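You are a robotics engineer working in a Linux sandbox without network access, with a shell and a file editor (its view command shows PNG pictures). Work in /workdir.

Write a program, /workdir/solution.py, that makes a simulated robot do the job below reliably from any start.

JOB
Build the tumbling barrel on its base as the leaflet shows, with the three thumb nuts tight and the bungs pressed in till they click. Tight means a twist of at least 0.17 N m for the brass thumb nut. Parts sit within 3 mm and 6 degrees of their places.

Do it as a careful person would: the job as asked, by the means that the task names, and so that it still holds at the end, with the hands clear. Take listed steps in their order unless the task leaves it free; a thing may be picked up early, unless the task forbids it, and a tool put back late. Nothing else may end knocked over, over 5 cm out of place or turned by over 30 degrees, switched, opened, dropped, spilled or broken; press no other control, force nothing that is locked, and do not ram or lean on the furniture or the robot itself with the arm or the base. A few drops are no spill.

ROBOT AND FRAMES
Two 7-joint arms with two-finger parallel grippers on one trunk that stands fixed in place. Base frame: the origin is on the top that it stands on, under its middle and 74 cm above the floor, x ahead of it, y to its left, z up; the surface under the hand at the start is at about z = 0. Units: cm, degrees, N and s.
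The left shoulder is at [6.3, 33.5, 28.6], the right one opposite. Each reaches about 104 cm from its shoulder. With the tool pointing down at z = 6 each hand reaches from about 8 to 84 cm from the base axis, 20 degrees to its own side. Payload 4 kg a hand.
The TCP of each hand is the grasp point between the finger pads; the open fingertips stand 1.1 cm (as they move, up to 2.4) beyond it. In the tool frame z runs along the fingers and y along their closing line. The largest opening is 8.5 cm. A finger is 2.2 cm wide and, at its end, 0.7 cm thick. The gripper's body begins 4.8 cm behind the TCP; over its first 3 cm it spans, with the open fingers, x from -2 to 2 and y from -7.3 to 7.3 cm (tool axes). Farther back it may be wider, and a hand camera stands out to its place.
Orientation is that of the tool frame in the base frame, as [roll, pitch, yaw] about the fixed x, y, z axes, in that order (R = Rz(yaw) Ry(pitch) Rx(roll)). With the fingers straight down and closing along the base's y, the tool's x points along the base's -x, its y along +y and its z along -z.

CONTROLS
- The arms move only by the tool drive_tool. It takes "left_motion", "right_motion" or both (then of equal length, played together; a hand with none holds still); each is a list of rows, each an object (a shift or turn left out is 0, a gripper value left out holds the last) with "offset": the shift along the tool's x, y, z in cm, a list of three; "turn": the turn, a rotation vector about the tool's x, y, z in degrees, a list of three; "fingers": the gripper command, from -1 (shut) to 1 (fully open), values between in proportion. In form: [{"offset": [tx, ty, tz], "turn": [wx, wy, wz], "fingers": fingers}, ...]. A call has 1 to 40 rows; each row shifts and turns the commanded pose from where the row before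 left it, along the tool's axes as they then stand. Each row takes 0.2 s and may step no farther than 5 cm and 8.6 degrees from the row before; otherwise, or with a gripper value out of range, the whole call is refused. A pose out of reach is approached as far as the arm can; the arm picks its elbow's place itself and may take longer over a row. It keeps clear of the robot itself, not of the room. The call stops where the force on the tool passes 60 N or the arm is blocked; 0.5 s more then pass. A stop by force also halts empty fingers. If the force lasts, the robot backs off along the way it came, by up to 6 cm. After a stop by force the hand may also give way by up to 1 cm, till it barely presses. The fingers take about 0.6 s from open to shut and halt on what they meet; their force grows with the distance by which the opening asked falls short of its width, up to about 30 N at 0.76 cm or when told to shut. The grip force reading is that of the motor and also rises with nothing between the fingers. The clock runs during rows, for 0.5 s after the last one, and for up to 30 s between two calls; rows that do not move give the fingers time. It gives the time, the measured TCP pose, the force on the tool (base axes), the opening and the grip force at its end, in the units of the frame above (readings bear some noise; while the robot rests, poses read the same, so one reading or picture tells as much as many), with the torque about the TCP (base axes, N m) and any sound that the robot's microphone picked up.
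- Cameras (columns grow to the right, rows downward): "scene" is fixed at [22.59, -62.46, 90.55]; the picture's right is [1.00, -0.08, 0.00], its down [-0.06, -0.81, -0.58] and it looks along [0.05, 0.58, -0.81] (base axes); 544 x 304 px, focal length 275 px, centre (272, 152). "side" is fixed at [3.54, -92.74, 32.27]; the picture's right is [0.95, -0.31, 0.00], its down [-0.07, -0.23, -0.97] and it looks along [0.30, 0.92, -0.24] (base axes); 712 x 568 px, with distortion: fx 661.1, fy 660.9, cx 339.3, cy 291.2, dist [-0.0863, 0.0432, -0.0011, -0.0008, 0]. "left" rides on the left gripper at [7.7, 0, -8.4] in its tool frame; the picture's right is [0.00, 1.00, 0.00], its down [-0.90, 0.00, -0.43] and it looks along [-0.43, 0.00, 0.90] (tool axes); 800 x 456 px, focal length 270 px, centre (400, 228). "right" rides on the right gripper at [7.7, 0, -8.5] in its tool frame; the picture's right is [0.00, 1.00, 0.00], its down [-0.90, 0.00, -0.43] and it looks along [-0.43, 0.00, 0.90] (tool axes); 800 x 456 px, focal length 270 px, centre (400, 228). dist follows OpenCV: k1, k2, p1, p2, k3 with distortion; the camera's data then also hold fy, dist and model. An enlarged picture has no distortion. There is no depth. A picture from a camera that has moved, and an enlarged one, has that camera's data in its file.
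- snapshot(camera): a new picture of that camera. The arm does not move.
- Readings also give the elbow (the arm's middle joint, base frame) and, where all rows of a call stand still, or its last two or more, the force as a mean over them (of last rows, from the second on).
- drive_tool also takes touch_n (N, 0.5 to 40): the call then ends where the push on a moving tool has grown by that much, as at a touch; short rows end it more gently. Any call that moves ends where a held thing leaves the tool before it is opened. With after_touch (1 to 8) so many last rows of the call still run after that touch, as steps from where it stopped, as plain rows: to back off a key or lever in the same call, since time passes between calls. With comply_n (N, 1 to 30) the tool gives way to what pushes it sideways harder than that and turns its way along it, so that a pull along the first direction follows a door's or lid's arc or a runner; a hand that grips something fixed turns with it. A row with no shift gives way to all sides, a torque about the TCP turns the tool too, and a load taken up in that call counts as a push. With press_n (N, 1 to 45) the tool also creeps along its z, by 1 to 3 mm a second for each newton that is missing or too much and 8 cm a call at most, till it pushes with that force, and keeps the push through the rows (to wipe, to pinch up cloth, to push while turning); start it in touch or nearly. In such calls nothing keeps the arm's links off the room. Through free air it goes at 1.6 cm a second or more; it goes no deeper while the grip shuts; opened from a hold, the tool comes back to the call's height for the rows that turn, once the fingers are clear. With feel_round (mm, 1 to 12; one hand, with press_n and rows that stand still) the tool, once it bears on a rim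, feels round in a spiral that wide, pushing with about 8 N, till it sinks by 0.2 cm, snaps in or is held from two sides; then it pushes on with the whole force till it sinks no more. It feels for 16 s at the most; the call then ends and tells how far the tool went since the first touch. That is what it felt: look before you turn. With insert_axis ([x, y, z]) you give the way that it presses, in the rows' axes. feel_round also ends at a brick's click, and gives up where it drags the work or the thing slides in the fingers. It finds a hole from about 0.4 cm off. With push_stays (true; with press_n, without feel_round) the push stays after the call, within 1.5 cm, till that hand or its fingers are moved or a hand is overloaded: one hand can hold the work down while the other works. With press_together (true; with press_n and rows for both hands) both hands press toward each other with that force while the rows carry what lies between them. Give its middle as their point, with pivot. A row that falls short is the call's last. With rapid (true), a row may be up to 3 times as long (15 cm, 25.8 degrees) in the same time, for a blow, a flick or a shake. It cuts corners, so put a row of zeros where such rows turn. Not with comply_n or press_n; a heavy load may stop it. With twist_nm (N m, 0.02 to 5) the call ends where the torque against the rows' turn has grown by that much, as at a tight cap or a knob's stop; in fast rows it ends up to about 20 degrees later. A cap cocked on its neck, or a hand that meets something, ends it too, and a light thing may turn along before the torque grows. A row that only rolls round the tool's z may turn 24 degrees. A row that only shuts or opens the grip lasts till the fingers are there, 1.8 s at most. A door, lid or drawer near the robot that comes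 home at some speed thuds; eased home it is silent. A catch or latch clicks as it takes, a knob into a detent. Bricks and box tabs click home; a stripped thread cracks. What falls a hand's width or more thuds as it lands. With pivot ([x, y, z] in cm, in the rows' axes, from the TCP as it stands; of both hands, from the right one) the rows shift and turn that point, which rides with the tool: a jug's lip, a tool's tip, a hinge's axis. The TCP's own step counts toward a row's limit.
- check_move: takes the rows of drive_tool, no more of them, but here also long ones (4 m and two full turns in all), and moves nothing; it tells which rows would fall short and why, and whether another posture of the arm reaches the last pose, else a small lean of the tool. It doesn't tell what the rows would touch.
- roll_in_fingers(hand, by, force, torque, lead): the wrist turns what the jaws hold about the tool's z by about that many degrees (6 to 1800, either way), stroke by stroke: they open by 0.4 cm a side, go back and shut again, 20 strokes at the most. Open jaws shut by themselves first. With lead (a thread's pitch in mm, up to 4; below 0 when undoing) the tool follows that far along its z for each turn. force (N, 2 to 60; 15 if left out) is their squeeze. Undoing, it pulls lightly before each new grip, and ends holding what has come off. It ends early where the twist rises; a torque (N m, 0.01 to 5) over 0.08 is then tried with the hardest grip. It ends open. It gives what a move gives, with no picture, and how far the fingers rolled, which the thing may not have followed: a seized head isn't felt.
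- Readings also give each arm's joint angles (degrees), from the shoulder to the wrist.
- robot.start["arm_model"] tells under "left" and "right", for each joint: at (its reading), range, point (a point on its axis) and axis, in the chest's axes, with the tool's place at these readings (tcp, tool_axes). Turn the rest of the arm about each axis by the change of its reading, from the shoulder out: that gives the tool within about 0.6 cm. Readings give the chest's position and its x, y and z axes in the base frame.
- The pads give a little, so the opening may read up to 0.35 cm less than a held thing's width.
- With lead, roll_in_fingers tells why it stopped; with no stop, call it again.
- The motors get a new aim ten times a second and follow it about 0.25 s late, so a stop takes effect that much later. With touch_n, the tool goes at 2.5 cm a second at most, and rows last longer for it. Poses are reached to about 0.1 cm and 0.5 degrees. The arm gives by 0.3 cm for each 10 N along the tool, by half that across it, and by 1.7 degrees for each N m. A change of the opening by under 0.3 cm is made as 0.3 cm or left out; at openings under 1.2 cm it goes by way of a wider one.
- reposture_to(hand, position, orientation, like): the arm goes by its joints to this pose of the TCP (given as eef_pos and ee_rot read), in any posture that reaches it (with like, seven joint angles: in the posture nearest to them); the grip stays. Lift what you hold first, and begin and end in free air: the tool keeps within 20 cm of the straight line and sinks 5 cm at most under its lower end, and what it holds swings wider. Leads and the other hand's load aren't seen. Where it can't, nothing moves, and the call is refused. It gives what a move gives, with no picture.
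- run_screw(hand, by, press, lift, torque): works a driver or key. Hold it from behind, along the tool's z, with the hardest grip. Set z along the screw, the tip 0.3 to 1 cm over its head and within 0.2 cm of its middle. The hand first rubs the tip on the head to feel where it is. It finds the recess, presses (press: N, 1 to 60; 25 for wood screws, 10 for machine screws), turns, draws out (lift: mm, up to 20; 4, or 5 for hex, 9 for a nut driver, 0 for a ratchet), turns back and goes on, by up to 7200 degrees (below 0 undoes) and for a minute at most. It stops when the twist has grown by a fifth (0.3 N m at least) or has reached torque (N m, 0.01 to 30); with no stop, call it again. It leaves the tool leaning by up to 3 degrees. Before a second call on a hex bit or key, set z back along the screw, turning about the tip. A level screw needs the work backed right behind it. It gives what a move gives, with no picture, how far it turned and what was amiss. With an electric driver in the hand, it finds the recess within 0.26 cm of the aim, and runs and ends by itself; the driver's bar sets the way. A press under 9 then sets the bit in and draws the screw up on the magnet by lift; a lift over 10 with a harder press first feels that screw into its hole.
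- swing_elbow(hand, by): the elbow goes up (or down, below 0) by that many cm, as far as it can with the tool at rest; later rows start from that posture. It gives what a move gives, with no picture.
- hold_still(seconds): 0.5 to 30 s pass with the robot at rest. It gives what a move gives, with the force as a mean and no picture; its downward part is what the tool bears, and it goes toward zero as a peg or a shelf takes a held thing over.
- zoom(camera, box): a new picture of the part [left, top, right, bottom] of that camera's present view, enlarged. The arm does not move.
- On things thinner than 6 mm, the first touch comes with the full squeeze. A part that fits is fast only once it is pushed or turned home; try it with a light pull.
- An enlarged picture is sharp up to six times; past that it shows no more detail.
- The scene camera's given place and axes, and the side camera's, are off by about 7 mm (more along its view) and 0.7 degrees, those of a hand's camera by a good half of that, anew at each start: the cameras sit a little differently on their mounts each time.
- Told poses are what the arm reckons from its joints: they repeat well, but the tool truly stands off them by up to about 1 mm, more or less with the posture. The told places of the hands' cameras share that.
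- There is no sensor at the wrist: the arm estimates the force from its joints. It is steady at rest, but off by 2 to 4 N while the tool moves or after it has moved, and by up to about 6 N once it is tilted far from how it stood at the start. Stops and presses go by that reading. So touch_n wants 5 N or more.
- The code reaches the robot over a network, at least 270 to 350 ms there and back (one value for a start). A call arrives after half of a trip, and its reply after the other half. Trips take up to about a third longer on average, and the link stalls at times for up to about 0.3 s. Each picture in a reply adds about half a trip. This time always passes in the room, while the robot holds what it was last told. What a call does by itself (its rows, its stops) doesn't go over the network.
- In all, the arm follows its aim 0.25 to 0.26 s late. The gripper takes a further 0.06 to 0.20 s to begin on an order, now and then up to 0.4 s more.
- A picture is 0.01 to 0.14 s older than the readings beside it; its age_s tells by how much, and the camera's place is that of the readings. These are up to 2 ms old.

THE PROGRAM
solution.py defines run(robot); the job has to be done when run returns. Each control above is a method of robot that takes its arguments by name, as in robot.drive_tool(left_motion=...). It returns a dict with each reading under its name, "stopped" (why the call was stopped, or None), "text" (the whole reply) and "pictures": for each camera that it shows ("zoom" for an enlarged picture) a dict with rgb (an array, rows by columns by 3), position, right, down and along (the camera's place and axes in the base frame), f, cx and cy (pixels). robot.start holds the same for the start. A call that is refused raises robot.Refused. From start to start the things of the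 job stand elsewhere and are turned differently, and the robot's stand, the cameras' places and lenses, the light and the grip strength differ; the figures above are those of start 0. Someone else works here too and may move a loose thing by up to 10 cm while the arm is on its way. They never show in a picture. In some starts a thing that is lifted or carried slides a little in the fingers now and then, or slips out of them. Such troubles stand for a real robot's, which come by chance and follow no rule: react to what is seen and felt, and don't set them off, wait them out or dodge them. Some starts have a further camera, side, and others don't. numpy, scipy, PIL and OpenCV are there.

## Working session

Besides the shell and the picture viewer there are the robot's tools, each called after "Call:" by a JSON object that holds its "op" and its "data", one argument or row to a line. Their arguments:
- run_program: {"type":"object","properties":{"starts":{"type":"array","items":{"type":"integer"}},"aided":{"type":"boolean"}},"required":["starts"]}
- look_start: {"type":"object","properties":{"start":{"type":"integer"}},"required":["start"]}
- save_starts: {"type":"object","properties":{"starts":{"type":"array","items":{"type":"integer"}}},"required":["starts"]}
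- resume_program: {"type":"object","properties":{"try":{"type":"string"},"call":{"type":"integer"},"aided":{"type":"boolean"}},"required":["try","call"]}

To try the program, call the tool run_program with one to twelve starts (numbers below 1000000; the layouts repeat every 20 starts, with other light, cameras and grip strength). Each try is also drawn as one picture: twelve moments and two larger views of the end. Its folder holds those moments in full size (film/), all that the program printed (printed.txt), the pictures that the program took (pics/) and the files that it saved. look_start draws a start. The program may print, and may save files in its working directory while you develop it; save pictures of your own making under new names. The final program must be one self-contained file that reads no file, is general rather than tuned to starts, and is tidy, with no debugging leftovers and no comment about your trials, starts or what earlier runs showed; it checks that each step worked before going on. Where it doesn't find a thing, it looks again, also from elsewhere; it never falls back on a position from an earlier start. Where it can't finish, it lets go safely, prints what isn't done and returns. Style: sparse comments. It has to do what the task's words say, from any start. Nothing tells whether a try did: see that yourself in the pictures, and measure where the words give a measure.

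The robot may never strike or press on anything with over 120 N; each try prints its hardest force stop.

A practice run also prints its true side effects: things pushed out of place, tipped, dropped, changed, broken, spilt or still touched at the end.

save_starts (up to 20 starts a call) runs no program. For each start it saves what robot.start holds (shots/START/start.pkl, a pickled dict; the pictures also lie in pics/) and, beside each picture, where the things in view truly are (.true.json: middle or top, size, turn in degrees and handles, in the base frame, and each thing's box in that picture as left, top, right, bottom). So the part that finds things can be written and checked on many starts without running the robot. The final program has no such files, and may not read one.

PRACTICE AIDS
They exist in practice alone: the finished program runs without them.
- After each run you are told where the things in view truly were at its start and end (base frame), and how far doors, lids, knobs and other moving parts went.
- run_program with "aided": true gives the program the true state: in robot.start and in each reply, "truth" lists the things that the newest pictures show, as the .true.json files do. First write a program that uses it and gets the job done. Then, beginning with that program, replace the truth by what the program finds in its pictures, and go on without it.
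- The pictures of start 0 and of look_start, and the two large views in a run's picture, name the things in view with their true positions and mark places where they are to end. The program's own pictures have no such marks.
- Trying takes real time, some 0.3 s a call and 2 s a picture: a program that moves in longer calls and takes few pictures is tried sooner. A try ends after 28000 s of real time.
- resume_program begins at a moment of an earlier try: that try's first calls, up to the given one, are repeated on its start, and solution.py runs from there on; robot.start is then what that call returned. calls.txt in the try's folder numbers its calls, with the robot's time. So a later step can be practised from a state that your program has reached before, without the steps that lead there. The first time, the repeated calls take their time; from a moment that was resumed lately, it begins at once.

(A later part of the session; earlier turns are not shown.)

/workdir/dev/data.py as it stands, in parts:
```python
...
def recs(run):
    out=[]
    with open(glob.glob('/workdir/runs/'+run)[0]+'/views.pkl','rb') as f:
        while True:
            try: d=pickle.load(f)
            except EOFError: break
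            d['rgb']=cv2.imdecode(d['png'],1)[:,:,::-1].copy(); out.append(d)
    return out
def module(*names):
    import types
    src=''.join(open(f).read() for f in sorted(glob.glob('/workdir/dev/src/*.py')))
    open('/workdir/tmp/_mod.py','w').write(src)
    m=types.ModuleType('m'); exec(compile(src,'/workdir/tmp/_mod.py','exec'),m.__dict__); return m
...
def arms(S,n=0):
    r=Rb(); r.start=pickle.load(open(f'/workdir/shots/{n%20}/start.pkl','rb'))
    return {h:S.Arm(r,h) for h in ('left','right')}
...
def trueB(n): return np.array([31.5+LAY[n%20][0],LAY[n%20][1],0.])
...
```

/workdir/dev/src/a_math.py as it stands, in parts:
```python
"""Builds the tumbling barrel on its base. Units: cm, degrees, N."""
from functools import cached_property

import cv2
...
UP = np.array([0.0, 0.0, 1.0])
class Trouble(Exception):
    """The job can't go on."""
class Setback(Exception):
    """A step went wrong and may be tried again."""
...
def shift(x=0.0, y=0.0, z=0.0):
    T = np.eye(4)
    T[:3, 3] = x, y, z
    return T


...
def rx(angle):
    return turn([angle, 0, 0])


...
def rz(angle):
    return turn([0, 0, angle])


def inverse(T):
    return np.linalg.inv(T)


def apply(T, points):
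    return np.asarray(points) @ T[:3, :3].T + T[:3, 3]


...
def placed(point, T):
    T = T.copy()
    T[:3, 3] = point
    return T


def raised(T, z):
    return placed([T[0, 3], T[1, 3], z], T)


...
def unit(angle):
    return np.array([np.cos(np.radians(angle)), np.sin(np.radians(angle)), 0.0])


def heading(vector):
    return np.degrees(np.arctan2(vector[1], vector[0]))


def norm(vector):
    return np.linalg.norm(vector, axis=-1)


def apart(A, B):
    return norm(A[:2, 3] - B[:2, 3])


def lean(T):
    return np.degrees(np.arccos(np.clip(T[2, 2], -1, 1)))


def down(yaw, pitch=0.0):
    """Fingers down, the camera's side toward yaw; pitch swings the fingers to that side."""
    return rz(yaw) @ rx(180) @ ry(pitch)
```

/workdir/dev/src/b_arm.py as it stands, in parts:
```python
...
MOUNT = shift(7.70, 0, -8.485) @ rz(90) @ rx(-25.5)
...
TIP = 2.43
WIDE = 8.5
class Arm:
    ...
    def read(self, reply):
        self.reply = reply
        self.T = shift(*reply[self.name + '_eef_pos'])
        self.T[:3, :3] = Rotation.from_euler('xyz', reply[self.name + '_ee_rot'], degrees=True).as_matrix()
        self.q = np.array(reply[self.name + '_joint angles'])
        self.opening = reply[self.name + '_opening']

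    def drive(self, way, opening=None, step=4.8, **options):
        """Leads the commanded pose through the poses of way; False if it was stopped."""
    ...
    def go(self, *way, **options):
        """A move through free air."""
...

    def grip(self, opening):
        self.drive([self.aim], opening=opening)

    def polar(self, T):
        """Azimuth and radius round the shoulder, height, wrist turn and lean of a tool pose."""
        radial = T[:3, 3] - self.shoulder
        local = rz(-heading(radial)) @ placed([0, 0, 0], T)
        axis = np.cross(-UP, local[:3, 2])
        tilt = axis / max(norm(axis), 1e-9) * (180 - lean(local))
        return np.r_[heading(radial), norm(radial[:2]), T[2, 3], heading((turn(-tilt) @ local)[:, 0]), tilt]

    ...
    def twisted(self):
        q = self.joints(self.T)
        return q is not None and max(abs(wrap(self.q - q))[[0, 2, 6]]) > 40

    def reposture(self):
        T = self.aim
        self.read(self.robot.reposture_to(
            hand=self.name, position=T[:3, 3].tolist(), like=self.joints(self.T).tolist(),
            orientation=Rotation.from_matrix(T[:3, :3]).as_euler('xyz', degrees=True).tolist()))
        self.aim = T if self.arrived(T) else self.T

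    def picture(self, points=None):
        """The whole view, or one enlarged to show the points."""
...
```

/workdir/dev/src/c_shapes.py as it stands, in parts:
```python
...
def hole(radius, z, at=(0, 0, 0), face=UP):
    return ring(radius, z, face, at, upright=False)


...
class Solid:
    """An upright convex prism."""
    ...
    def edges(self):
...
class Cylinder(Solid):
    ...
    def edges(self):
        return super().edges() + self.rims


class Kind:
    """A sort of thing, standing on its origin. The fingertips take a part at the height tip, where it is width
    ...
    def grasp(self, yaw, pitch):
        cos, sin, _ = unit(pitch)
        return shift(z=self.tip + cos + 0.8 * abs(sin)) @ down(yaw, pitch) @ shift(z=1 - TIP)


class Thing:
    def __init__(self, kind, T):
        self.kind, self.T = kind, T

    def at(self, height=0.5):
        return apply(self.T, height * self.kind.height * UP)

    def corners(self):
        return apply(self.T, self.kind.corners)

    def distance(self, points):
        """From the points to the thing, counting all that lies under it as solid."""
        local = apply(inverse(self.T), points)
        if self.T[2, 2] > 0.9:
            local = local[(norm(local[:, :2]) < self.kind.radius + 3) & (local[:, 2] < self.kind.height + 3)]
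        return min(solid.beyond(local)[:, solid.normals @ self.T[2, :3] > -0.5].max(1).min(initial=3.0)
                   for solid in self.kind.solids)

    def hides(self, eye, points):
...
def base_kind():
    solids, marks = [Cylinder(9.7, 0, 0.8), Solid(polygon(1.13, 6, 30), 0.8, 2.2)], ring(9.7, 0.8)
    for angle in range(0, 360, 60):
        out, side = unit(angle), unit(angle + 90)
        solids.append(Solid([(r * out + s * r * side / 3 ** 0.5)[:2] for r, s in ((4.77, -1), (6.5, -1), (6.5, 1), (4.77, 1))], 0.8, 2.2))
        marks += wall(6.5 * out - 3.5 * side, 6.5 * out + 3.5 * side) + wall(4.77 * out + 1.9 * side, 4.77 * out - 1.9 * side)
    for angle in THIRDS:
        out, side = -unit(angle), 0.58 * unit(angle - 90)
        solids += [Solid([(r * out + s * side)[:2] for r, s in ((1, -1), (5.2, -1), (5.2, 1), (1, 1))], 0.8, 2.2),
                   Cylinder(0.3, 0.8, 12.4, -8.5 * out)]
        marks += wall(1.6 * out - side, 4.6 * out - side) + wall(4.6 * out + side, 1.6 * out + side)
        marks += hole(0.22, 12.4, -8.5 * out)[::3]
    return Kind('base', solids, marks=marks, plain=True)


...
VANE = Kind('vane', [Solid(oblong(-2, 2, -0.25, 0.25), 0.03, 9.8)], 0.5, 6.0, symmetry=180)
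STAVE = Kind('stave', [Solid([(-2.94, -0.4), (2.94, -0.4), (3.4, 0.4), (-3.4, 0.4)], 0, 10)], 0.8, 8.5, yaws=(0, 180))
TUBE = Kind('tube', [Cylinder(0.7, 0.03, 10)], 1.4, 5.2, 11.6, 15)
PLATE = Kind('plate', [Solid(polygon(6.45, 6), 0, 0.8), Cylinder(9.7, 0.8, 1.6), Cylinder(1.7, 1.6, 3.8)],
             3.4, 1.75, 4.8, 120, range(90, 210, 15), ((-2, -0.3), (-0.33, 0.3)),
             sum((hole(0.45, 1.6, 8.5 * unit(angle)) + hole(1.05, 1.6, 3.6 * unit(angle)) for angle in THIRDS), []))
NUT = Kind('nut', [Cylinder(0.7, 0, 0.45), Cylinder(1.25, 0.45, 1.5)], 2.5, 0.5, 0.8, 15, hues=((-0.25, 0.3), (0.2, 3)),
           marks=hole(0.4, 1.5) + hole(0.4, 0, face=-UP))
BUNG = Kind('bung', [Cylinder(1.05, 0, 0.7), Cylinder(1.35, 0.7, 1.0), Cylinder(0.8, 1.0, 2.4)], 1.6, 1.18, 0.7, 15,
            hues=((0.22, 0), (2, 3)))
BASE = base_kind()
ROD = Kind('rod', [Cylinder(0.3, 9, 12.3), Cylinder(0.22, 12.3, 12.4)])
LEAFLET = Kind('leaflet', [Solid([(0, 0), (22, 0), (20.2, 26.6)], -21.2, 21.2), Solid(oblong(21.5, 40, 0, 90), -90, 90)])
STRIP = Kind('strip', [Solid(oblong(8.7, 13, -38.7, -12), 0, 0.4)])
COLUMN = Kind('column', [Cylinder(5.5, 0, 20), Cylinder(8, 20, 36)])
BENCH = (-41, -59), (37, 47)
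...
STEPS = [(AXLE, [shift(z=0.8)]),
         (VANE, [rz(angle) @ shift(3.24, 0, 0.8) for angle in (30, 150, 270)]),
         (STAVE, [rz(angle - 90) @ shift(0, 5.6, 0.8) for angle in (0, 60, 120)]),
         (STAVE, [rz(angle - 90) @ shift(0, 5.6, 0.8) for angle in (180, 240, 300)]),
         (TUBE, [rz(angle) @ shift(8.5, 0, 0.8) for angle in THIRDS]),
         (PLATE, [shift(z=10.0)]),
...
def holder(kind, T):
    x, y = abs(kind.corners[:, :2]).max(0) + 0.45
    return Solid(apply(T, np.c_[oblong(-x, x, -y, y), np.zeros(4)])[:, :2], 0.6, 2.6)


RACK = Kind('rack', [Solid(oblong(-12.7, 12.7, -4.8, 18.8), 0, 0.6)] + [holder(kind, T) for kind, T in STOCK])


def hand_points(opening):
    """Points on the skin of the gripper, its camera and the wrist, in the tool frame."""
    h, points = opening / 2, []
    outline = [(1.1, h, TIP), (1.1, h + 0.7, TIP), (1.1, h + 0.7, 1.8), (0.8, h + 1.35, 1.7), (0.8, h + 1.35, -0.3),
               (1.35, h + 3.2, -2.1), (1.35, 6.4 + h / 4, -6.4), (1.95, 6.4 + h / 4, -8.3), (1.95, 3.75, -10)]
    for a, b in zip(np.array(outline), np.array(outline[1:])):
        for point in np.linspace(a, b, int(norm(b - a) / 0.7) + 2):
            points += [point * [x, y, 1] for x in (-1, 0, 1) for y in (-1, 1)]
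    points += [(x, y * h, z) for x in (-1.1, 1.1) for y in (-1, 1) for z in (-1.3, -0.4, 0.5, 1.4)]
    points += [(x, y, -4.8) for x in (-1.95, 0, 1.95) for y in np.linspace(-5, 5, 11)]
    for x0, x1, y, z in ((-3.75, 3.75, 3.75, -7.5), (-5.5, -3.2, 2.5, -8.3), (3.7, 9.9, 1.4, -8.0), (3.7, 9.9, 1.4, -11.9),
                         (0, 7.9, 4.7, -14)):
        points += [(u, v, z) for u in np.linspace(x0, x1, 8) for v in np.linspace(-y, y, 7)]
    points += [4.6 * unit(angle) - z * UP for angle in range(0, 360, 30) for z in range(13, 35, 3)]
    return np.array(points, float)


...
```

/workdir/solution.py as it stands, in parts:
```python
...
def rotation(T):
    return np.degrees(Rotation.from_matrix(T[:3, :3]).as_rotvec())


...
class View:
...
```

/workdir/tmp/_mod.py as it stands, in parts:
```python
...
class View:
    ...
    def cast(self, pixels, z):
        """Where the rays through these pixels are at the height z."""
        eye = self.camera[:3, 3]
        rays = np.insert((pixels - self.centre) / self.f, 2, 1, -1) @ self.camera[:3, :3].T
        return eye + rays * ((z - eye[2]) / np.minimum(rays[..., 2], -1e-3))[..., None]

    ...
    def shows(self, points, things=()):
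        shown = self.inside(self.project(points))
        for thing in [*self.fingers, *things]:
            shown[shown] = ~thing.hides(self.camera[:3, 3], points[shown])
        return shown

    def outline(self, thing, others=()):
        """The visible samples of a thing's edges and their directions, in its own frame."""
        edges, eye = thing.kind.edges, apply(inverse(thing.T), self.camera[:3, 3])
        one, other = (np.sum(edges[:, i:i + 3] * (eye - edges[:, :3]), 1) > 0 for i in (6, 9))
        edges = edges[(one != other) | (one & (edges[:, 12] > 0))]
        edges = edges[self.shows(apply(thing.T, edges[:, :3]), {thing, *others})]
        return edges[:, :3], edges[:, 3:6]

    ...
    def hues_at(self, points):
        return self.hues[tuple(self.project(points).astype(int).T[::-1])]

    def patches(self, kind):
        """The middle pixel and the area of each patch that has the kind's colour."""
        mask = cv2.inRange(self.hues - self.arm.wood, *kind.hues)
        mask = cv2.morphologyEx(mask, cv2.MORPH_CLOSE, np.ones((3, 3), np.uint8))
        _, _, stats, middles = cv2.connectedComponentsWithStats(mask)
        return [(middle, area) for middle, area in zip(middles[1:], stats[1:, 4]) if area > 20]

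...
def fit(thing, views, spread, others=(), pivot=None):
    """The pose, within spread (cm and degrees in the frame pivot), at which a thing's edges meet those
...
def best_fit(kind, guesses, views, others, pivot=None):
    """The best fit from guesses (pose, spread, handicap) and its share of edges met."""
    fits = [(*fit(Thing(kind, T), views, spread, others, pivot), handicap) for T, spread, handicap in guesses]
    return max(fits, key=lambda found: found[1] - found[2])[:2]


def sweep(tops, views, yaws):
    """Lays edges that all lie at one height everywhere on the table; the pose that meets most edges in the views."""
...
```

```bash
cd /workdir && cat > dev/src/e_job.py <<'E'


# ---------------------------------------------------------------- the job

STILL = (0.35, 0.35, 0.03, 0.3, 0.3, 1.5)
NUDGES = [(0, 0), (0, 0), (0.12, 0), (-0.12, 0), (0, 0.12), (0, -0.12), (0.25, 0), (-0.25, 0)]


class Job:
    def __init__(self, robot):
        self.robot = robot
        self.arms = [Arm(robot, 'right'), Arm(robot, 'left')]
        self.arm, self.able = self.arms[0], []
        self.fixed = [Thing(COLUMN, raised(shift(*arm.shoulder), 0)) for arm in self.arms]
        self.built, self.loose = [], []

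    @property
    def things(self):
        return self.fixed + self.built + self.loose

    # ------------------------------------------------------------ moving

    def clearance(self, points, skip=None):
        return min(thing.distance(points) for thing in self.things if thing is not skip)

    def cost(self, arm, T, opening, part=None, least=0.05):
        """How awkward and how tight it is to bring the hand down to T."""
        strain = max(arm.strain(T), arm.strain(shift(z=12) @ T))
        if strain == np.inf:
            return strain
        points = apply(T, hand_points(opening))
        clear = self.clearance(points, part)
        if clear < least or points[:, 2].min() < 0.02 or part and part.distance(points) < 0.03:
            return np.inf
        return strain + 2 * max(0, 1.2 - clear)

    def move(self, T, opening=None):
        """Takes the hand to T by the lowest clear way."""
        arm = self.arm
        hand = hand_points(max(arm.opening, opening or 0))
        load = apply(arm.load.T, arm.load.kind.edges[::3, :3]) if arm.load else None
        for height in np.arange(min(arm.aim[2, 3], T[2, 3]), 48, 2):
            for bulge in (0, -7, 7, -14):
                way = arm.way(T, height, bulge)
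                if (all(arm.strain(P) < np.inf for P in way[1:]) and (not arm.load or self.room(way, load) > 2.8)
                        and self.room(way, hand) > 1.8):
                    return arm.go(*way, T, opening=opening)
        raise Setback('there is no clear way')

    def room(self, way, points):
        path = np.array([apply(T, points) for T in way])
        path = np.linspace(path[:-1], path[1:], 3).reshape(-1, 3)
        return min(path[:, 2].min(), self.clearance(path))

    def rise(self):
        """Straight up and out of the work; there the arm may untwist."""
        arm = self.arm
        arm.drive([shift(z=2) @ arm.aim], step=1)
        arm.drive([raised(arm.aim, max(arm.aim[2, 3], 21))])
        if arm.twisted() and not arm.load:
            arm.drive([raised(arm.aim, max(arm.aim[2, 3], 27))])
            arm.reposture()

    def park(self):
        self.move(self.arm.home)
        if self.arm.twisted():
            self.arm.reposture()

    def use(self, arm):
        if arm is not self.arm:
            self.park()
            self.arm = arm

    # ------------------------------------------------------------ finding things

    def survey(self):
        for self.arm in self.arms:
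            self.arm.go(raised(self.arm.aim, max(self.arm.aim[2, 3], 32)))
        self.park()
        views = []
        for arm in self.arms:
            self.use(arm)
            for azimuth in np.array([-35, 0, 40]) * np.sign(arm.shoulder[1]):
                self.move(shift(*(arm.shoulder + 40 * unit(azimuth) + 13 * UP)) @ down(azimuth / 2, 8), 0.0)
                self.rise()
                views.append(arm.picture())
            (base, met), (rack, also) = sweep(BASE_TOPS, views, range(0, 120, 4)), sweep(RACK_TOPS, views, range(0, 360, 3))
            if met > 0.4 and also > 0.25:
                break
        else:
            raise Trouble('the base and the rack are not to be seen')
        self.base = Thing(BASE, max((base @ rz(angle) for angle in BASE.turns), key=lambda T: T[:, 1] @ rack[:, 1]))
        self.built.append(self.base)
        self.furnish(rack)
        for arm in self.arms:
            if apart(self.base.T, shift(*arm.shoulder)) < 74:
                self.use(arm)
                self.calibrate()
        self.furnish(self.measure_rack())
        for view in views:
            self.notice(view)

    def furnish(self, rack):
        self.rack, self.station = Thing(RACK, rack), rack @ shift(y=-18)
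        self.fixed[2:] = [self.rack, Thing(LEAFLET, self.station @ shift(16.3) @ rx(90)), Thing(STRIP, self.station)]
        self.loose = [Thing(kind, rack @ T) for kind, T in STOCK]

    def calibrate(self):
        arm, views = self.arm, []
        radial = self.base.T[:3, 3] - arm.shoulder
        azimuth, radius = heading(radial), norm(radial[:2])
        above = shift(*(self.base.T[:3, 3] + 22 * UP + (np.clip(radius, 33, 60) - radius) * unit(azimuth)))
        rim = apply(self.base.T, [r * unit(angle) for r in (10.5, 12) for angle in range(0, 360, 10)])
        for wrist, aside in ((90, 6), (0, -9), (0, 9), (-90, -6), (-45, 0), (45, 0)):
            self.move(above @ down(azimuth + wrist) @ shift(y=aside), WIDE)
            views.append(arm.picture(rim))
            if len(views) >= 4:
                shares, miss = calibrate(arm, views, self.base, self.things)
                if sum(share > 0.55 for share in shares) >= 4 and miss < 1.2:
                    arm.wood = np.median(np.concatenate([view.hues_at(rim[view.shows(rim, self.things)]) for view in views]), 0)
                    return self.able.append(arm)

    def measure_rack(self):
        views, stocked = [], Thing(STOCKED, self.rack.T)
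        for view in self.look_round(apply(self.rack.T, [0, 7, 11]), stocked.corners(), 14):
            views.append(view)
            if len(views) > 1:
                T, share = fit(stocked, views, (2, 2, 0.05, 0.1, 0.1, 4), pivot=stocked.T @ shift(y=7))
                if share > 0.5:
                    return T
        raise Trouble('the rack is not to be made out')

    def look_round(self, point, frame, distance):
        """Views of a point from ever new sides, the easiest first; frame is what they are to show."""
        stands, sides = [], []
        for arm, yaw, pitch, more in product(self.able, range(0, 360, 30), (0, -20, 20), (0, 7, 14)):
            T = shift(*point) @ down(yaw, pitch) @ shift(z=-distance - more)
            stands.append((arm.strain(T) + abs(pitch) / 12 + more / 4 + 5 * (arm is not self.arm), arm, T))
        for cost, arm, T in sorted(stands, key=lambda stand: stand[0]):
            eye = (T @ MOUNT)[:3, 3]
            side = (eye - point) / norm(eye - point)
            if (cost < np.inf and all(side @ other < 0.88 for other in sides) and self.cost(arm, T, WIDE, least=2) < np.inf
                    and not any(thing.hides(eye, np.array([point]))[0] for thing in self.things if thing.distance([point]) > 0)):
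                sides.append(side)
                self.use(arm)
                self.move(T, WIDE)
                yield arm.picture(frame)

    def sightings(self, kind, view):
        """Where patches of a kind's colour and size lie on the bench."""
        others, points = [thing for thing in self.things if thing in self.built or not thing.kind.hues], []
        for pixel, area in view.patches(kind):
            point = view.cast(pixel, kind.height / 2 + 0.2)
            seen, on_bench = apply(inverse(view.camera), point), apply(inverse(self.station), point)[:2]
            area *= seen[2] ** 3 / norm(seen) / view.f ** 2 / (np.pi * kind.radius ** 2)
            if 0.35 < area < 1.8 and np.all((on_bench > BENCH[0]) & (on_bench < BENCH[1])) and view.shows(point[None], others)[0]:
                points.append(point)
        return points

    def notice(self, view):
        """Adds the coloured parts in a view to those that are known."""
        for kind in (PLATE, NUT, BUNG):
            for point in self.sightings(kind, view):
                if all(norm(part.at() - point) > 1.6 * kind.radius for part in self.loose if part.kind is kind):
                    self.loose.append(Thing(kind, shift(*point[:2])))

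    def search(self, kind):
        for x, y in sorted(product((-20, 5, 25), (-42, -18, 6, 30)), key=lambda spot: norm(np.subtract(spot, (5, -30)))):
            for view in islice(self.look_round(apply(self.station, [x, y, 1]), None, 28), 2):
                self.notice(view)
                if any(part.kind is kind for part in self.loose):
                    return
        raise Trouble(f'no {kind.name} is to be found')

    def examine(self, part):
        """Finds how a loose part lies from two close views."""
        kind, views = part.kind, []
        self.loose.remove(part)
        around = part.at() + (kind.radius + 2.5) * np.r_[np.eye(3), -np.eye(3)] * [1, 1, 0.3]
        for view in islice(self.look_round(part.at(), around, 8 + kind.radius), 3):
            views.append(view)
            points = [point for view in views for point in self.sightings(kind, view) if norm(point - part.at()) < 1.5 * kind.radius + 1]
            if points and len(views) > 1:
                T, share = best_fit(kind, self.guesses(kind, np.mean(points, 0)), views, self.things)
                if share > 0.55:
                    part.T = T
                    self.loose.append(part)
                    return self.notice(self.arm.picture())
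        self.notice(self.arm.picture())
        raise Setback(f'the {kind.name} is not where it was')

    def guesses(self, kind, point):
        if kind is PLATE:
            return [(shift(*point[:2]) @ rz(yaw), (1.5, 1.5, 0.05, 0.3, 0.3, 12), 0) for yaw in range(0, 120, 20)]
        return ([(shift(*point[:2], z), (0.6, 0.6, 0.03, 0.3, 0.3, 0.1), z / 20) for z in (0, 0.4)]
                + [(shift(*point[:2], 0.25), (0.7, 0.7, 0.25, 20, 20, 0.1), 0.05)])

    # ------------------------------------------------------------ taking parts

    def plan(self, part, goals, pitches):
        """The easiest way to bring an upright part to one of the goals: the arm, its pose on the part, the goal."""
        kind, best, plan = part.kind, np.inf, None
        for pitch, arm, yaw in product(pitches, self.able, kind.yaws):
            cost, G = abs(pitch) / 5 + 3.5 * (arm is not self.arm), kind.grasp(yaw, pitch)
            if cost < best:
                pick, a = min((self.cost(arm, part.T @ rz(a) @ G, kind.width + 1.5, part), a) for a in kind.turns)
                for goal, b in product(goals, kind.turns if cost + pick < best else ()):
                    T = goal @ rz(b) @ G
                    total = cost + pick + (kind is NUT) * abs(arm.polar(T)[3] - 80) / 20
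                    if total < best and (total := total + self.cost(arm, T, kind.width + 0.6, part)) < best:
                        best, plan = total, (arm, rz(a) @ G, goal @ rz(b - a))
        return plan

    def take(self, part, arm, G, width):
        """Grips a part with the hand at the pose G on it, and lifts it a little."""
        self.use(arm)
        tips = (part.T @ G @ shift(z=TIP))[2, 3]
        self.move(shift(z=part.corners()[:, 2].max() + 2.5 - tips) @ part.T @ G, min(width + 1.5, WIDE))
        for _ in range(4):
            view = arm.picture(part.corners())
            T, share = fit(part, [view], STILL, self.things, placed(part.T[:3, 3], np.eye(4)))
            if share < 0.5:
                part.doubted = True
                raise Setback(f'the {part.kind.name} has moved')
            part.T = T
            miss = inverse(view.tool) @ T @ G
            if norm(miss[:3, 3]) < 0.12:
                break
            if not arm.step(T @ G, view, touch_n=10):
                part.doubted = True
                raise Setback('the fingers met something')
        arm.grip(0.0)
        part.doubted = True
        if abs(arm.opening - width) > 0.25:
            arm.grip(min(width + 1.5, WIDE))
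            raise Setback('the grip failed')
        self.loose.remove(part)
        arm.load = Thing(part.kind, shift(x=miss[0, 3], z=miss[2, 3]) @ inverse(G))
        arm.go(shift(z=2.5) @ arm.aim, step=0.8)

    def fetch(self, kind, place):
        """Takes a part so that it can go to its place; returns the place, turned as suits the hand."""
        if not any(part.kind is kind for part in self.loose):
            self.search(kind)
        for part in [part for part in self.loose if part.kind is kind]:
            if part.doubted or kind.hues:
                self.examine(part)
            pitches = (0,) if kind in (NUT, BUNG) else (0, 10, -10, 20, -20, 30, -30)
            plan = lean(part.T) < 4 and self.plan(part, [self.base.T @ place], pitches)
            if not plan and self.restage(part):
                return self.fetch(kind, place)
            if plan:
                self.take(part, *plan[:2], kind.width)
                return inverse(self.base.T) @ plan[2]
        raise Trouble(f'no {kind.name} is within reach')

    def spots(self, part):
        """Free places on the bench where a hand can take a part from straight above."""
        kind, found = part.kind, []
        for x, y in product(range(-24, 30, 4), range(-50, 12, 4)):
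            T = self.station @ shift(x, y)
            area = apply(T, [r * unit(angle) for r in (0, 2, kind.radius + 2.5) for angle in range(0, 360, 30)])
            strain = min(arm.strain(T @ kind.grasp(heading(T[:3, 3] - arm.shoulder), 0)) + 3 * (arm is not self.arm) for arm in self.able)
            if strain < np.inf and apart(T, self.base.T) > 21 and self.clearance(area, part) > 2:
                found.append((strain + apart(T, part.T) / 15, T))
        return [T for _, T in sorted(found, key=lambda spot: spot[0])[:8]]

    def restage(self, part):
        """Stands a part on a free place, to be taken anew."""
        plan = self.plan(part, self.spots(part), (0, 10, -10, 20, -20, 30, -30, 40, -40))
        if plan:
            arm, G, goal = plan
            self.take(part, arm, G, part.kind.width)
            self.set_down(goal)
        return plan

    def set_down(self, goal):
        arm = self.arm
        self.move(shift(z=3) @ goal @ inverse(arm.load.T))
        view = arm.picture(apply(arm.T, arm.load.corners()))
        self.fit_load(view)
        arm.step(shift(z=-0.3) @ goal @ inverse(arm.load.T), view, touch_n=6)
        part = self.let_go()
        part.doubted = True
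        self.loose.append(part)
        self.rise()

    def let_go(self):
        arm = self.arm
        part, arm.load = Thing(arm.load.kind, arm.T @ arm.load.T), None
        arm.grip(min(arm.opening + 0.7, WIDE))
        return part

    # ------------------------------------------------------------ mounting parts

    def fit_load(self, view):
        """Finds how the part lies in the fingers: as before, or slid down."""
        load = self.arm.load
        T, pivot = view.tool @ load.T, placed(apply(view.tool, UP), rz(heading(view.tool[:3, 1]) - 90))
        guesses = [(T, (0.1, 0.06, 0.12, 0.3, 0.7, 0.3), 0), (shift(z=-1.2) @ T, (0.15, 0.06, 1.3, 0.3, 1.5, 0.3), 0.04),
                   (shift(z=-0.6) @ T, (0.5, 0.1, 1.3, 0.5, 6, 0.5), 0.1)]
        T, share = best_fit(load.kind, guesses, [view], self.things, pivot)
        if share > 0.4:
            load.T = inverse(view.tool) @ T

    def follow_base(self, view, others=()):
        """Keeps track of the base, which stands loose, by itself or by the plate on it."""
        anchor = next((part for part in self.built if part.kind is PLATE), self.base)
        guesses = [(anchor.T, (0.25, 0.25, 0.02, 0.05, 0.05, 0.6), 0), (anchor.T, (1.5, 1.5, 0.02, 0.05, 0.05, 8), 0.1)]
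        T, share = best_fit(anchor.kind, guesses, [view], [*(thing for thing in self.things if thing is not anchor), *others])
        if share > 0.45:
            change = raised(shift(*T[:3, 3]) @ rz(heading(T[:, 0])), anchor.T[2, 3]) @ inverse(anchor.T)
            for part in self.built:
                part.T = change @ part.T
        return share

    def watch(self, place):
        """Looks at the held part and its place. Returns the view and the pose that the part is to reach."""
        arm, kind = self.arm, self.arm.load.kind
        around = apply(self.base.T @ place, [5 * unit(angle) for angle in range(0, 360, 45)])
        view = arm.picture(np.r_[apply(arm.T, arm.load.corners()), around])
        self.fit_load(view)
        held = [Thing(kind, view.tool @ arm.load.T)]
        if kind is not PLATE:
            self.follow_base(view, held)
        goal = self.base.T @ place
        if kind in (TUBE, NUT):
            rod = Thing(ROD, raised(goal, 0))
            T, share = fit(rod, [view], (0.15, 0.15, 0.01, 0.01, 0.01, 0.1), held + self.built[1:])
            if share > 0.5:
                goal = shift(*(T[:2, 3] - rod.T[:2, 3])) @ goal
        return view, goal

    def insert(self, place):
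        arm, kind = self.arm, self.arm.load.kind
        goal = self.base.T @ place
        aside = shift(*(0.8 * (kind in (VANE, STAVE)) * unit(heading(goal[:3, 3] - self.base.T[:3, 3]))))
        self.move(aside @ raised(goal, 17.8) @ inverse(arm.load.T))
        view, goal = self.watch(place)
        if goal[2, 3] + kind.entry < 10:
            arm.step(aside @ shift(z=kind.entry + 3) @ goal @ inverse(arm.load.T), view, touch_n=10)
            view, goal = self.watch(place)
        seat = {NUT: self.screw_on, BUNG: self.press_in}.get(kind, self.slide_in)
        for nudge in NUDGES:
            for _ in range(3):
                free = arm.step(shift(z=kind.entry + 0.6) @ goal @ inverse(arm.load.T), view, touch_n=10)
                view, goal = self.watch(place)
                if free and abs((view.tool @ arm.load.T)[2, 3] - goal[2, 3] - kind.entry - 0.6) < 0.4:
                    break
            if seat(place, view, shift(*(arm.T[:3, :2] @ nudge)[:2]) @ goal):
                return
            view, goal = self.watch(place)
        raise Setback(f'the {kind.name} does not go in')

    def slide_in(self, place, view, goal):
        arm = self.arm
        for force in (10, 22):
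            arm.step(shift(z=-0.15) @ goal @ inverse(arm.load.T), view, touch_n=force)
            view, goal = self.watch(place)
            short = (view.tool @ arm.load.T)[2, 3] - goal[2, 3]
            if short < 0.2:
                return self.let_go()
            if short > arm.load.kind.entry - 0.3:
                break
        return None

    def screw_on(self, place, view, goal):
        arm = self.arm
        arm.step(goal @ inverse(arm.load.T), view, touch_n=6)
        arm.load = None
        arm.roll(300)
        start = arm.T @ rz(80 - arm.polar(arm.T)[3])
        for _ in range(6):
            if arm.roll(900):
                return True
        raise Setback('the nut does not get tight')

    def press_in(self, place, view, goal):
        arm = self.arm
        arm.step(goal @ inverse(arm.load.T), view, touch_n=6)
        for force in (22, 32):
            arm.drive([arm.aim] * 8, press_n=force)
            arm.aim = raised(arm.aim, arm.T[2, 3])
            if 'snap' in arm.reply.get('heard', ''):
                return self.let_go()
        return None

    def check(self, kind, place):
        """Looks at a part that was let go at its place."""
        arm, part = self.arm, Thing(kind, self.base.T @ place)
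        arm.drive([shift(z=2) @ arm.aim], step=1)
        arm.drive([shift(z=kind.height - kind.tip) @ arm.aim], step=3)
        view = arm.picture(np.r_[part.corners(), apply(part.T, [5 * unit(angle) for angle in range(0, 360, 45)])])
        if kind is not PLATE:
            self.follow_base(view, [part])
        goal = part.T = self.base.T @ place
        tilt = 2 if kind.height > 5 else 0.5
        part.T, share = best_fit(kind, [(goal, (0.15, 0.15, 0.05, tilt / 4, tilt / 4, 0.7), 0),
                                        (shift(z=0.5) @ goal, (0.3, 0.3, 0.8, 2 * tilt, 2 * tilt, 2), 0.06)], [view], self.things)
        self.rise()
        if share < 0.45 or norm(part.at() - Thing(kind, goal).at()) > 0.3:
            part.doubted = True
            self.loose.append(part)
            raise Setback(f'the {kind.name} does not sit in its place')
        self.built.append(part)
        if kind is PLATE:
            self.base.T = raised(part.T @ inverse(place), 0)

    def mount(self, kind, place):
        for _ in range(8):
            try:
                if not self.arm.load:
                    place = self.fetch(kind, place)
                self.insert(place)
                return self.check(kind, place)
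            except Setback as setback:
                print(f'{kind.name}: {setback}')
                if self.arm.load and self.arm.opening < kind.width / 2:
                    self.arm.load = None
                self.rise()
        raise Trouble(f'a {kind.name} could not be mounted')

    def build(self):
        self.survey()
        for kind, places in STEPS:
            for place in places:
                self.mount(kind, place)


def run(robot):
    job = Job(robot)
    try:
        job.build()
        print('The barrel is built.')
    except (Trouble, Setback) as trouble:
        print(f'Not done: {trouble}.')
    job.park()
E
python3 - <<'E'
p='/workdir/dev/src/a_math.py'; s=open(p).read()
s=s.replace("from functools import cached_property\n","from functools import cached_property, lru_cache\nfrom itertools import islice, product\n")
open(p,'w').write(s)
p='/workdir/dev/src/b_arm.py'; s=open(p).read()
s=s.replace('''    def grip(self, opening):
        self.drive([self.aim], opening=opening)
''','''    def step(self, T, view, **options):
        """From where the view was taken to T: up before sideways, sideways before down."""
        T = T @ inverse(view.tool) @ self.aim
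        corner = raised(T, self.aim[2, 3]) if T[2, 3] < self.aim[2, 3] else raised(self.aim, T[2, 3])
        return self.drive([corner, T], step=0.5, **options)

    def grip(self, opening):
        self.drive([self.aim], opening=opening)

    def roll(self, angle):
        """Screws on the nut between the fingers; True once it is tight."""
        self.read(self.robot.roll_in_fingers(hand=self.name, by=angle, force=15, torque=0.25, lead=1.0))
        self.aim = self.T
        return 'rose to the torque' in self.reply['text']
''')
open(p,'w').write(s)
p='/workdir/dev/src/c_shapes.py'; s=open(p).read()
s=s.replace("        self.kind, self.T = kind, T\n","        self.kind, self.T, self.doubted = kind, T, False\n")
s=s.replace("    return Kind('base', solids, marks=marks, plain=True)","    return Kind('base', solids, symmetry=120, marks=marks, plain=True)")
s=s.replace('''def hand_points(opening):''','''@lru_cache(64)
def hand_points(opening):''')
s=s.replace('''[holder(kind, T) for kind, T in STOCK])
''','''[holder(kind, T) for kind, T in STOCK])
STOCKED = Kind('stocked rack', RACK.solids + [Solid(apply(T, np.c_[kind.solids[0].outline, 0 * kind.solids[0].outline[:, 0]])[:, :2],
                                                    0.6, 0.6 + kind.height) for kind, T in STOCK], plain=True,
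               marks=RACK.solids[0].edges() + [np.r_[apply(T, row[:3]), (row[3:12].reshape(3, 3) @ T[:3, :3].T).ravel(), row[12]]
                                               for kind, T in STOCK for row in kind.edges[::2] if row[2] > 2.2])
BASE_TOPS = np.r_[BASE.edges[BASE.edges[:, 2] == 2.2][::2], hole(9.7, 0.8)[::2]]
RACK_TOPS = STOCKED.edges[abs(STOCKED.edges[:, 2] - 10.5) < 0.15]
''')
open(p,'w').write(s)
E
cat > dev/t1.py <<'E'
import sys,time; sys.path.insert(0,'/workdir/dev')
from data import *
S=module()
print(len(S.BASE_TOPS),S.BASE_TOPS[:,2].mean(),len(S.RACK_TOPS),len(S.STOCKED.edges),len(S.hand_points(2)))
for n in range(20,40):
    R=recs('01[45]_start%d'%n); A=arms(S,n); V=[view(S,A,r) for r in R if r['tag']=='survey']
    t=time.time()
    B,s=S.sweep(S.BASE_TOPS,V,range(0,120,4)); t1=time.time()-t
    K,s2=S.sweep(S.RACK_TOPS,V,range(0,360,3))
    h=[r['hand'] for r in R if r['tag']=='rack'][0]
    b=S.Thing(S.BASE,B); S.calibrate(A[h],[view(S,A,r) for r in R if r['tag']=='base' and r['hand']==h],b,[])
    W=[view(S,A,r) for r in R if r['tag']=='rack' and r['hand']==h]; t2=time.time()
    T,s3=S.fit(S.Thing(S.STOCKED,K),W,(2,2,.05,.1,.1,4),pivot=K@S.shift(y=7))
    print(n,B[:3,3]-trueB(n),round(S.heading(B[:,0])),'%.2f'%s,K[:3,3]-trueB(n),round(S.heading(K[:,0])),'%.2f'%s2,'%.1f'%t1,len(W),T[:3,3]-trueB(n),'%.1f %.2f %.1fs'%(S.heading(T[:,0]),s3,time.time()-t2))
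E
python3 dev/t1.py
```

```text
145 1.8524137931034483 180 954 641
20 [ 0.5 -1.   0. ] 0 0.56 [ 0.5 17.   0. ] 0 0.31 1.1 1 [ 0.03 18.11  0.02] 0.0 0.68 0.3s
21 [0. 0. 0.] 0 0.59 [ 0. 18.  0.] 0 0.37 0.8 2 [ 0.1  18.07 -0.05] 0.6 0.56 0.5s
22 [0.5 0.  0. ] 0 0.55 [ 0. 18.  0.] 0 0.32 1.1 2 [ 0.14 17.91 -0.01] 0.1 0.66 0.6s
23 [0.  0.5 0. ] 0 0.58 [ 0.  18.5  0. ] 0 0.30 1.0 2 [ 0.06 18.1  -0.02] 0.1 0.59 0.5s
24 [0.5 0.  0. ] 0 0.62 [ 0.  18.5  0. ] 0 0.29 0.8 2 [-0.03 17.95  0.01] -0.6 0.72 0.4s
25 [-0.5 -1.   0. ] 0 0.53 [-0.5 17.   0. ] 0 0.30 0.7 1 [-0.1  18.    0.03] -0.1 0.69 0.2s
26 [ 0.  -0.5  0. ] 0 0.60 [ 0. 18.  0.] 0 0.35 0.7 2 [-0.03 18.04  0.03] -0.4 0.67 0.4s
27 [0.5 0.  0. ] 0 0.63 [ 0.  18.5  0. ] 0 0.35 0.9 2 [ 0.02 17.97 -0.01] -0.1 0.70 0.4s
28 [ 0.  -0.5  0. ] 0 0.57 [ 0.  17.5  0. ] 0 0.30 0.8 2 [ 0.1  17.9   0.02] 0.2 0.64 0.4s
29 [0.5 0.  0. ] 0 0.57 [ 0. 18.  0.] 0 0.33 0.7 2 [ 0.02 18.11  0.02] -0.1 0.69 0.4s
30 [0. 0. 0.] 0 0.60 [ 0. 18.  0.] 0 0.34 0.8 2 [ 0.02 17.96 -0.02] 0.2 0.64 0.4s
31 [ 0. -1.  0.] 0 0.56 [ 0.5 17.   0. ] 0 0.26 0.7 1 [-0.07 18.    0.03] -0.1 0.70 0.2s
32 [0.5 0.  0. ] 0 0.60 [ 0. 19.  0.] 0 0.28 0.7 2 [ 0.04 18.03  0.01] -0.2 0.58 0.6s
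33 [0.  0.5 0. ] 0 0.59 [-0.5 19.   0. ] 0 0.26 0.9 2 [ 0.05 18.1  -0.01] 0.2 0.61 0.6s
34 [0. 0. 0.] 0 0.62 [-0.5 18.5  0. ] 0 0.30 1.0 2 [-0.   17.98  0.04] 0.0 0.61 0.5s
35 [0.5 0.5 0. ] 0 0.60 [ 0.5 18.5  0. ] 0 0.32 0.8 2 [-0.   17.87  0.02] -0.4 0.65 0.5s
36 [0. 0. 0.] 0 0.60 [-0.5 18.5  0. ] 0 0.31 0.7 2 [-0.28 17.98  0.11] -1.3 0.53 0.4s
37 [0.5 0.  0. ] 0 0.60 [ 0.  18.5  0. ] 0 0.35 0.9 2 [ 0.06 18.04 -0.05] 0.2 0.66 0.4s
38 [ 0.5 -1.   0. ] 0 0.52 [ 0.5 17.   0. ] 0 0.25 0.9 2 [-0.13 17.97  0.06] -0.5 0.69 0.6s
39 [0. 0. 0.] 0 0.61 [ 0.  18.5  0. ] 0 0.33 0.9 2 [-0.   18.06 -0.01] -0.5 0.67 0.4s
```

```bash
cd /workdir && df -h . | tail -1 && python3 - <<'E'
p='/workdir/dev/src/e_job.py'; s=open(p).read()
s=s.replace("met > 0.4 and also > 0.25","met > 0.4 and also > 0.2")
s=s.replace('''        arm.load = None
        arm.roll(300)
        start = arm.T @ rz(80 - arm.polar(arm.T)[3])
        for _ in range(6):
            if arm.roll(900):
                return True
        raise Setback('the nut does not get tight')
''','''        start, arm.load = shift(*goal[:3, 3]) @ down(heading(arm.aim[:, 0])), None
        for angle in (300, 900, 900, 900, 900):
            if arm.roll(angle):
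                return True
            arm.go(*arm.way(raised(start, arm.T[2, 3]), 0))
        raise Setback('the nut does not get tight')
''')
s=s.replace("                if share > 0.5:\n                    return T","                if share > 0.45:\n                    return T")
open(p,'w').write(s)
E
cat > dev/dbg.py <<'E'

import pickle as _pk, time as _time, traceback as _tb
np.set_printoptions(suppress=True, precision=2, linewidth=250)
_TRUTH, _CALLS, _TAG, _JOB = [None], [0], [''], [None]
def _wrap(robot):
    for name in ('drive_tool', 'reposture_to', 'roll_in_fingers', 'snapshot', 'zoom', 'hold_still'):
        def make(f, name):
            def g(**kw):
                r = f(**kw)
                _CALLS[0] += 1
                if 'truth' in r: _TRUTH[0] = r['truth']
                if 'clock' in r and name not in ('snapshot', 'zoom'):
                    h = kw.get('hand') or ('left' if 'left_motion' in kw else 'right')
                    extra = [l[:110] for l in r['text'].split('\n') if not l.startswith(('left_', 'right_', 'chest', 'clock', 'left joints', 'right joints', 'truth', 'head pan', 'stops so far'))]
                    opts = {k: v for k, v in kw.items() if k not in ('left_motion', 'right_motion', 'hand', 'position', 'orientation', 'like')}
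                    _log('  #%d %.0f %s %s' % (_CALLS[0], r['clock'], h[0], name[:5]), len(kw.get(h + '_motion', [])), opts or '', np.array(r[h + '_eef_pos']), np.array(r[h + '_ee_rot']), 'F', np.array(r[h + '_ft_force']), 'op', r[h + '_opening'], 'q', np.round(r[h + '_joint angles']).astype(int), extra or '')
                return r
            return g
        setattr(robot, name, make(getattr(robot, name), name))
def _log(*a):
    with open('log.txt', 'a') as f: print(*a, file=f)
def _dump(name, d):
    with open(name, 'ab') as f: _pk.dump(d, f)
_vi = View.__init__
def _vinit(self, arm, picture):
    _vi(self, arm, picture)
    d = {k: v for k, v in picture.items() if k != 'rgb'}
    job = _JOB[0]
    d.update(png=cv2.imencode('.jpg', np.asarray(picture['rgb'])[:, :, ::-1], [cv2.IMWRITE_JPEG_QUALITY, 96, cv2.IMWRITE_JPEG_SAMPLING_FACTOR, cv2.IMWRITE_JPEG_SAMPLING_FACTOR_444])[1],
             hand=arm.name, opening=arm.opening, tag=_TAG[0], truth=_TRUTH[0], call=_CALLS[0], error=arm.error, T=arm.T, wood=arm.wood,
             world={k: [(t.kind.name, t.T) for t in getattr(job, k)] for k in ('fixed', 'built', 'loose')} if job else None)
    self.call = _CALLS[0]
    _dump('views.pkl', d)
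View.__init__ = _vinit
def _pose(T): return '%s yaw %.1f lean %.1f' % (T[:3, 3], heading(T[:, 0]), lean(T))
def _true(kind, T):
    if not _TRUTH[0]: return ''
    c = apply(T, [0, 0, kind.height / 2])
    t = min((t for t in _TRUTH[0] if kind.name in t['name']), key=lambda t: norm(np.array(t['centre']) - c), default=None)
    return 'ERR %s tilt %s' % (c - t['centre'], t['tilt']) if t and norm(np.array(t['centre']) - c) < 4 else ''
_fit, _best, _depth = fit, best_fit, [0]
def fit(thing, views, spread, others=(), pivot=None):
    T, share = _fit(thing, views, spread, others, pivot)
    _dump('fits.pkl', dict(calls=[v.call for v in views], kind=thing.kind.name, T0=thing.T, spread=spread, T=T, share=share, pivot=pivot, tag=_TAG[0], errors=[v.arm.error for v in views],
                           others=[(o.kind.name, o.T) for o in others if o is not thing]))
    if _depth[0]: _SH.append(share)
    elif _TAG[0] != 'calibrate': _log('    fit', [v.call for v in views], _TAG[0], thing.kind.name, '%.2f' % share, _pose(T), 'moved', T[:3, 3] - thing.T[:3, 3], _true(thing.kind, T))
    return T, share
_SH = []
def best_fit(kind, guesses, views, others, pivot=None):
    _depth[0] += 1; _SH.clear()
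    T, share = _best(kind, guesses, views, others, pivot)
    _depth[0] -= 1
    _log('    best', [v.call for v in views], _TAG[0], kind.name, '%.2f' % share, np.array(_SH[:8]), _pose(T), 'moved', T[:3, 3] - guesses[0][0][:3, 3], _true(kind, T))
    return T, share
def _trace(name):
    f = getattr(Job, name)
    def g(self, *a, **k):
        old, _TAG[0], _JOB[0] = _TAG[0], name, self
        show = lambda x: x.name if isinstance(x, (Kind, Arm)) else x.kind.name + ' ' + _pose(x.T) if isinstance(x, Thing) else _pose(x) if isinstance(x, np.ndarray) and x.shape == (4, 4) else ''
        if name not in ('watch',): _log('>' if name != 'mount' else '=====', name, *map(show, a), 'cpu %.0f' % _time.process_time())
        try:
            r = f(self, *a, **k)
            if name == 'calibrate': _log('  error', self.arm.error[:3, 3], rotation(self.arm.error), 'base', _pose(self.base.T), self.arm.wood, [a.name for a in self.able])
            if name == 'survey': _log('  loose', [(t.kind.name, t.T[:2, 3].round(1).tolist()) for t in self.loose[13:]])
            if name == 'watch': _log('  watch off', (r[0].tool @ self.arm.load.T)[:3, 3] - r[1][:3, 3], 'rot', rotation(r[0].tool @ self.arm.load.T @ inverse(r[1])))
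            return r
        except (Setback, Trouble) as e:
            _log('!!!', name, type(e).__name__, e); raise
        finally:
            _TAG[0] = old
    setattr(Job, name, g)
for _n in ('survey', 'calibrate', 'measure_rack', 'search', 'examine', 'take', 'restage', 'set_down', 'watch', 'insert', 'slide_in', 'screw_on', 'press_in', 'check', 'mount', 'inspect', 'recover', 'right'):
    if hasattr(Job, _n): _trace(_n)
_run = run
def run(robot):
    _wrap(robot)
    try:
        _run(robot)
    finally:
        if _TRUTH[0]: _log('ALL', [(t['name'][-5:], t['centre'], t['tilt']) for t in _TRUTH[0]])
E
cat > mk.sh <<'E'
#!/bin/bash
cd /workdir
cat dev/src/*.py "$@" > solution.py && python3 -m py_compile solution.py && wc -l solution.py
E
chmod +x mk.sh && ./mk.sh dev/dbg.py
```

```text
/dev/vda        252G  3.7G   78G   5% /
1183 solution.py
```

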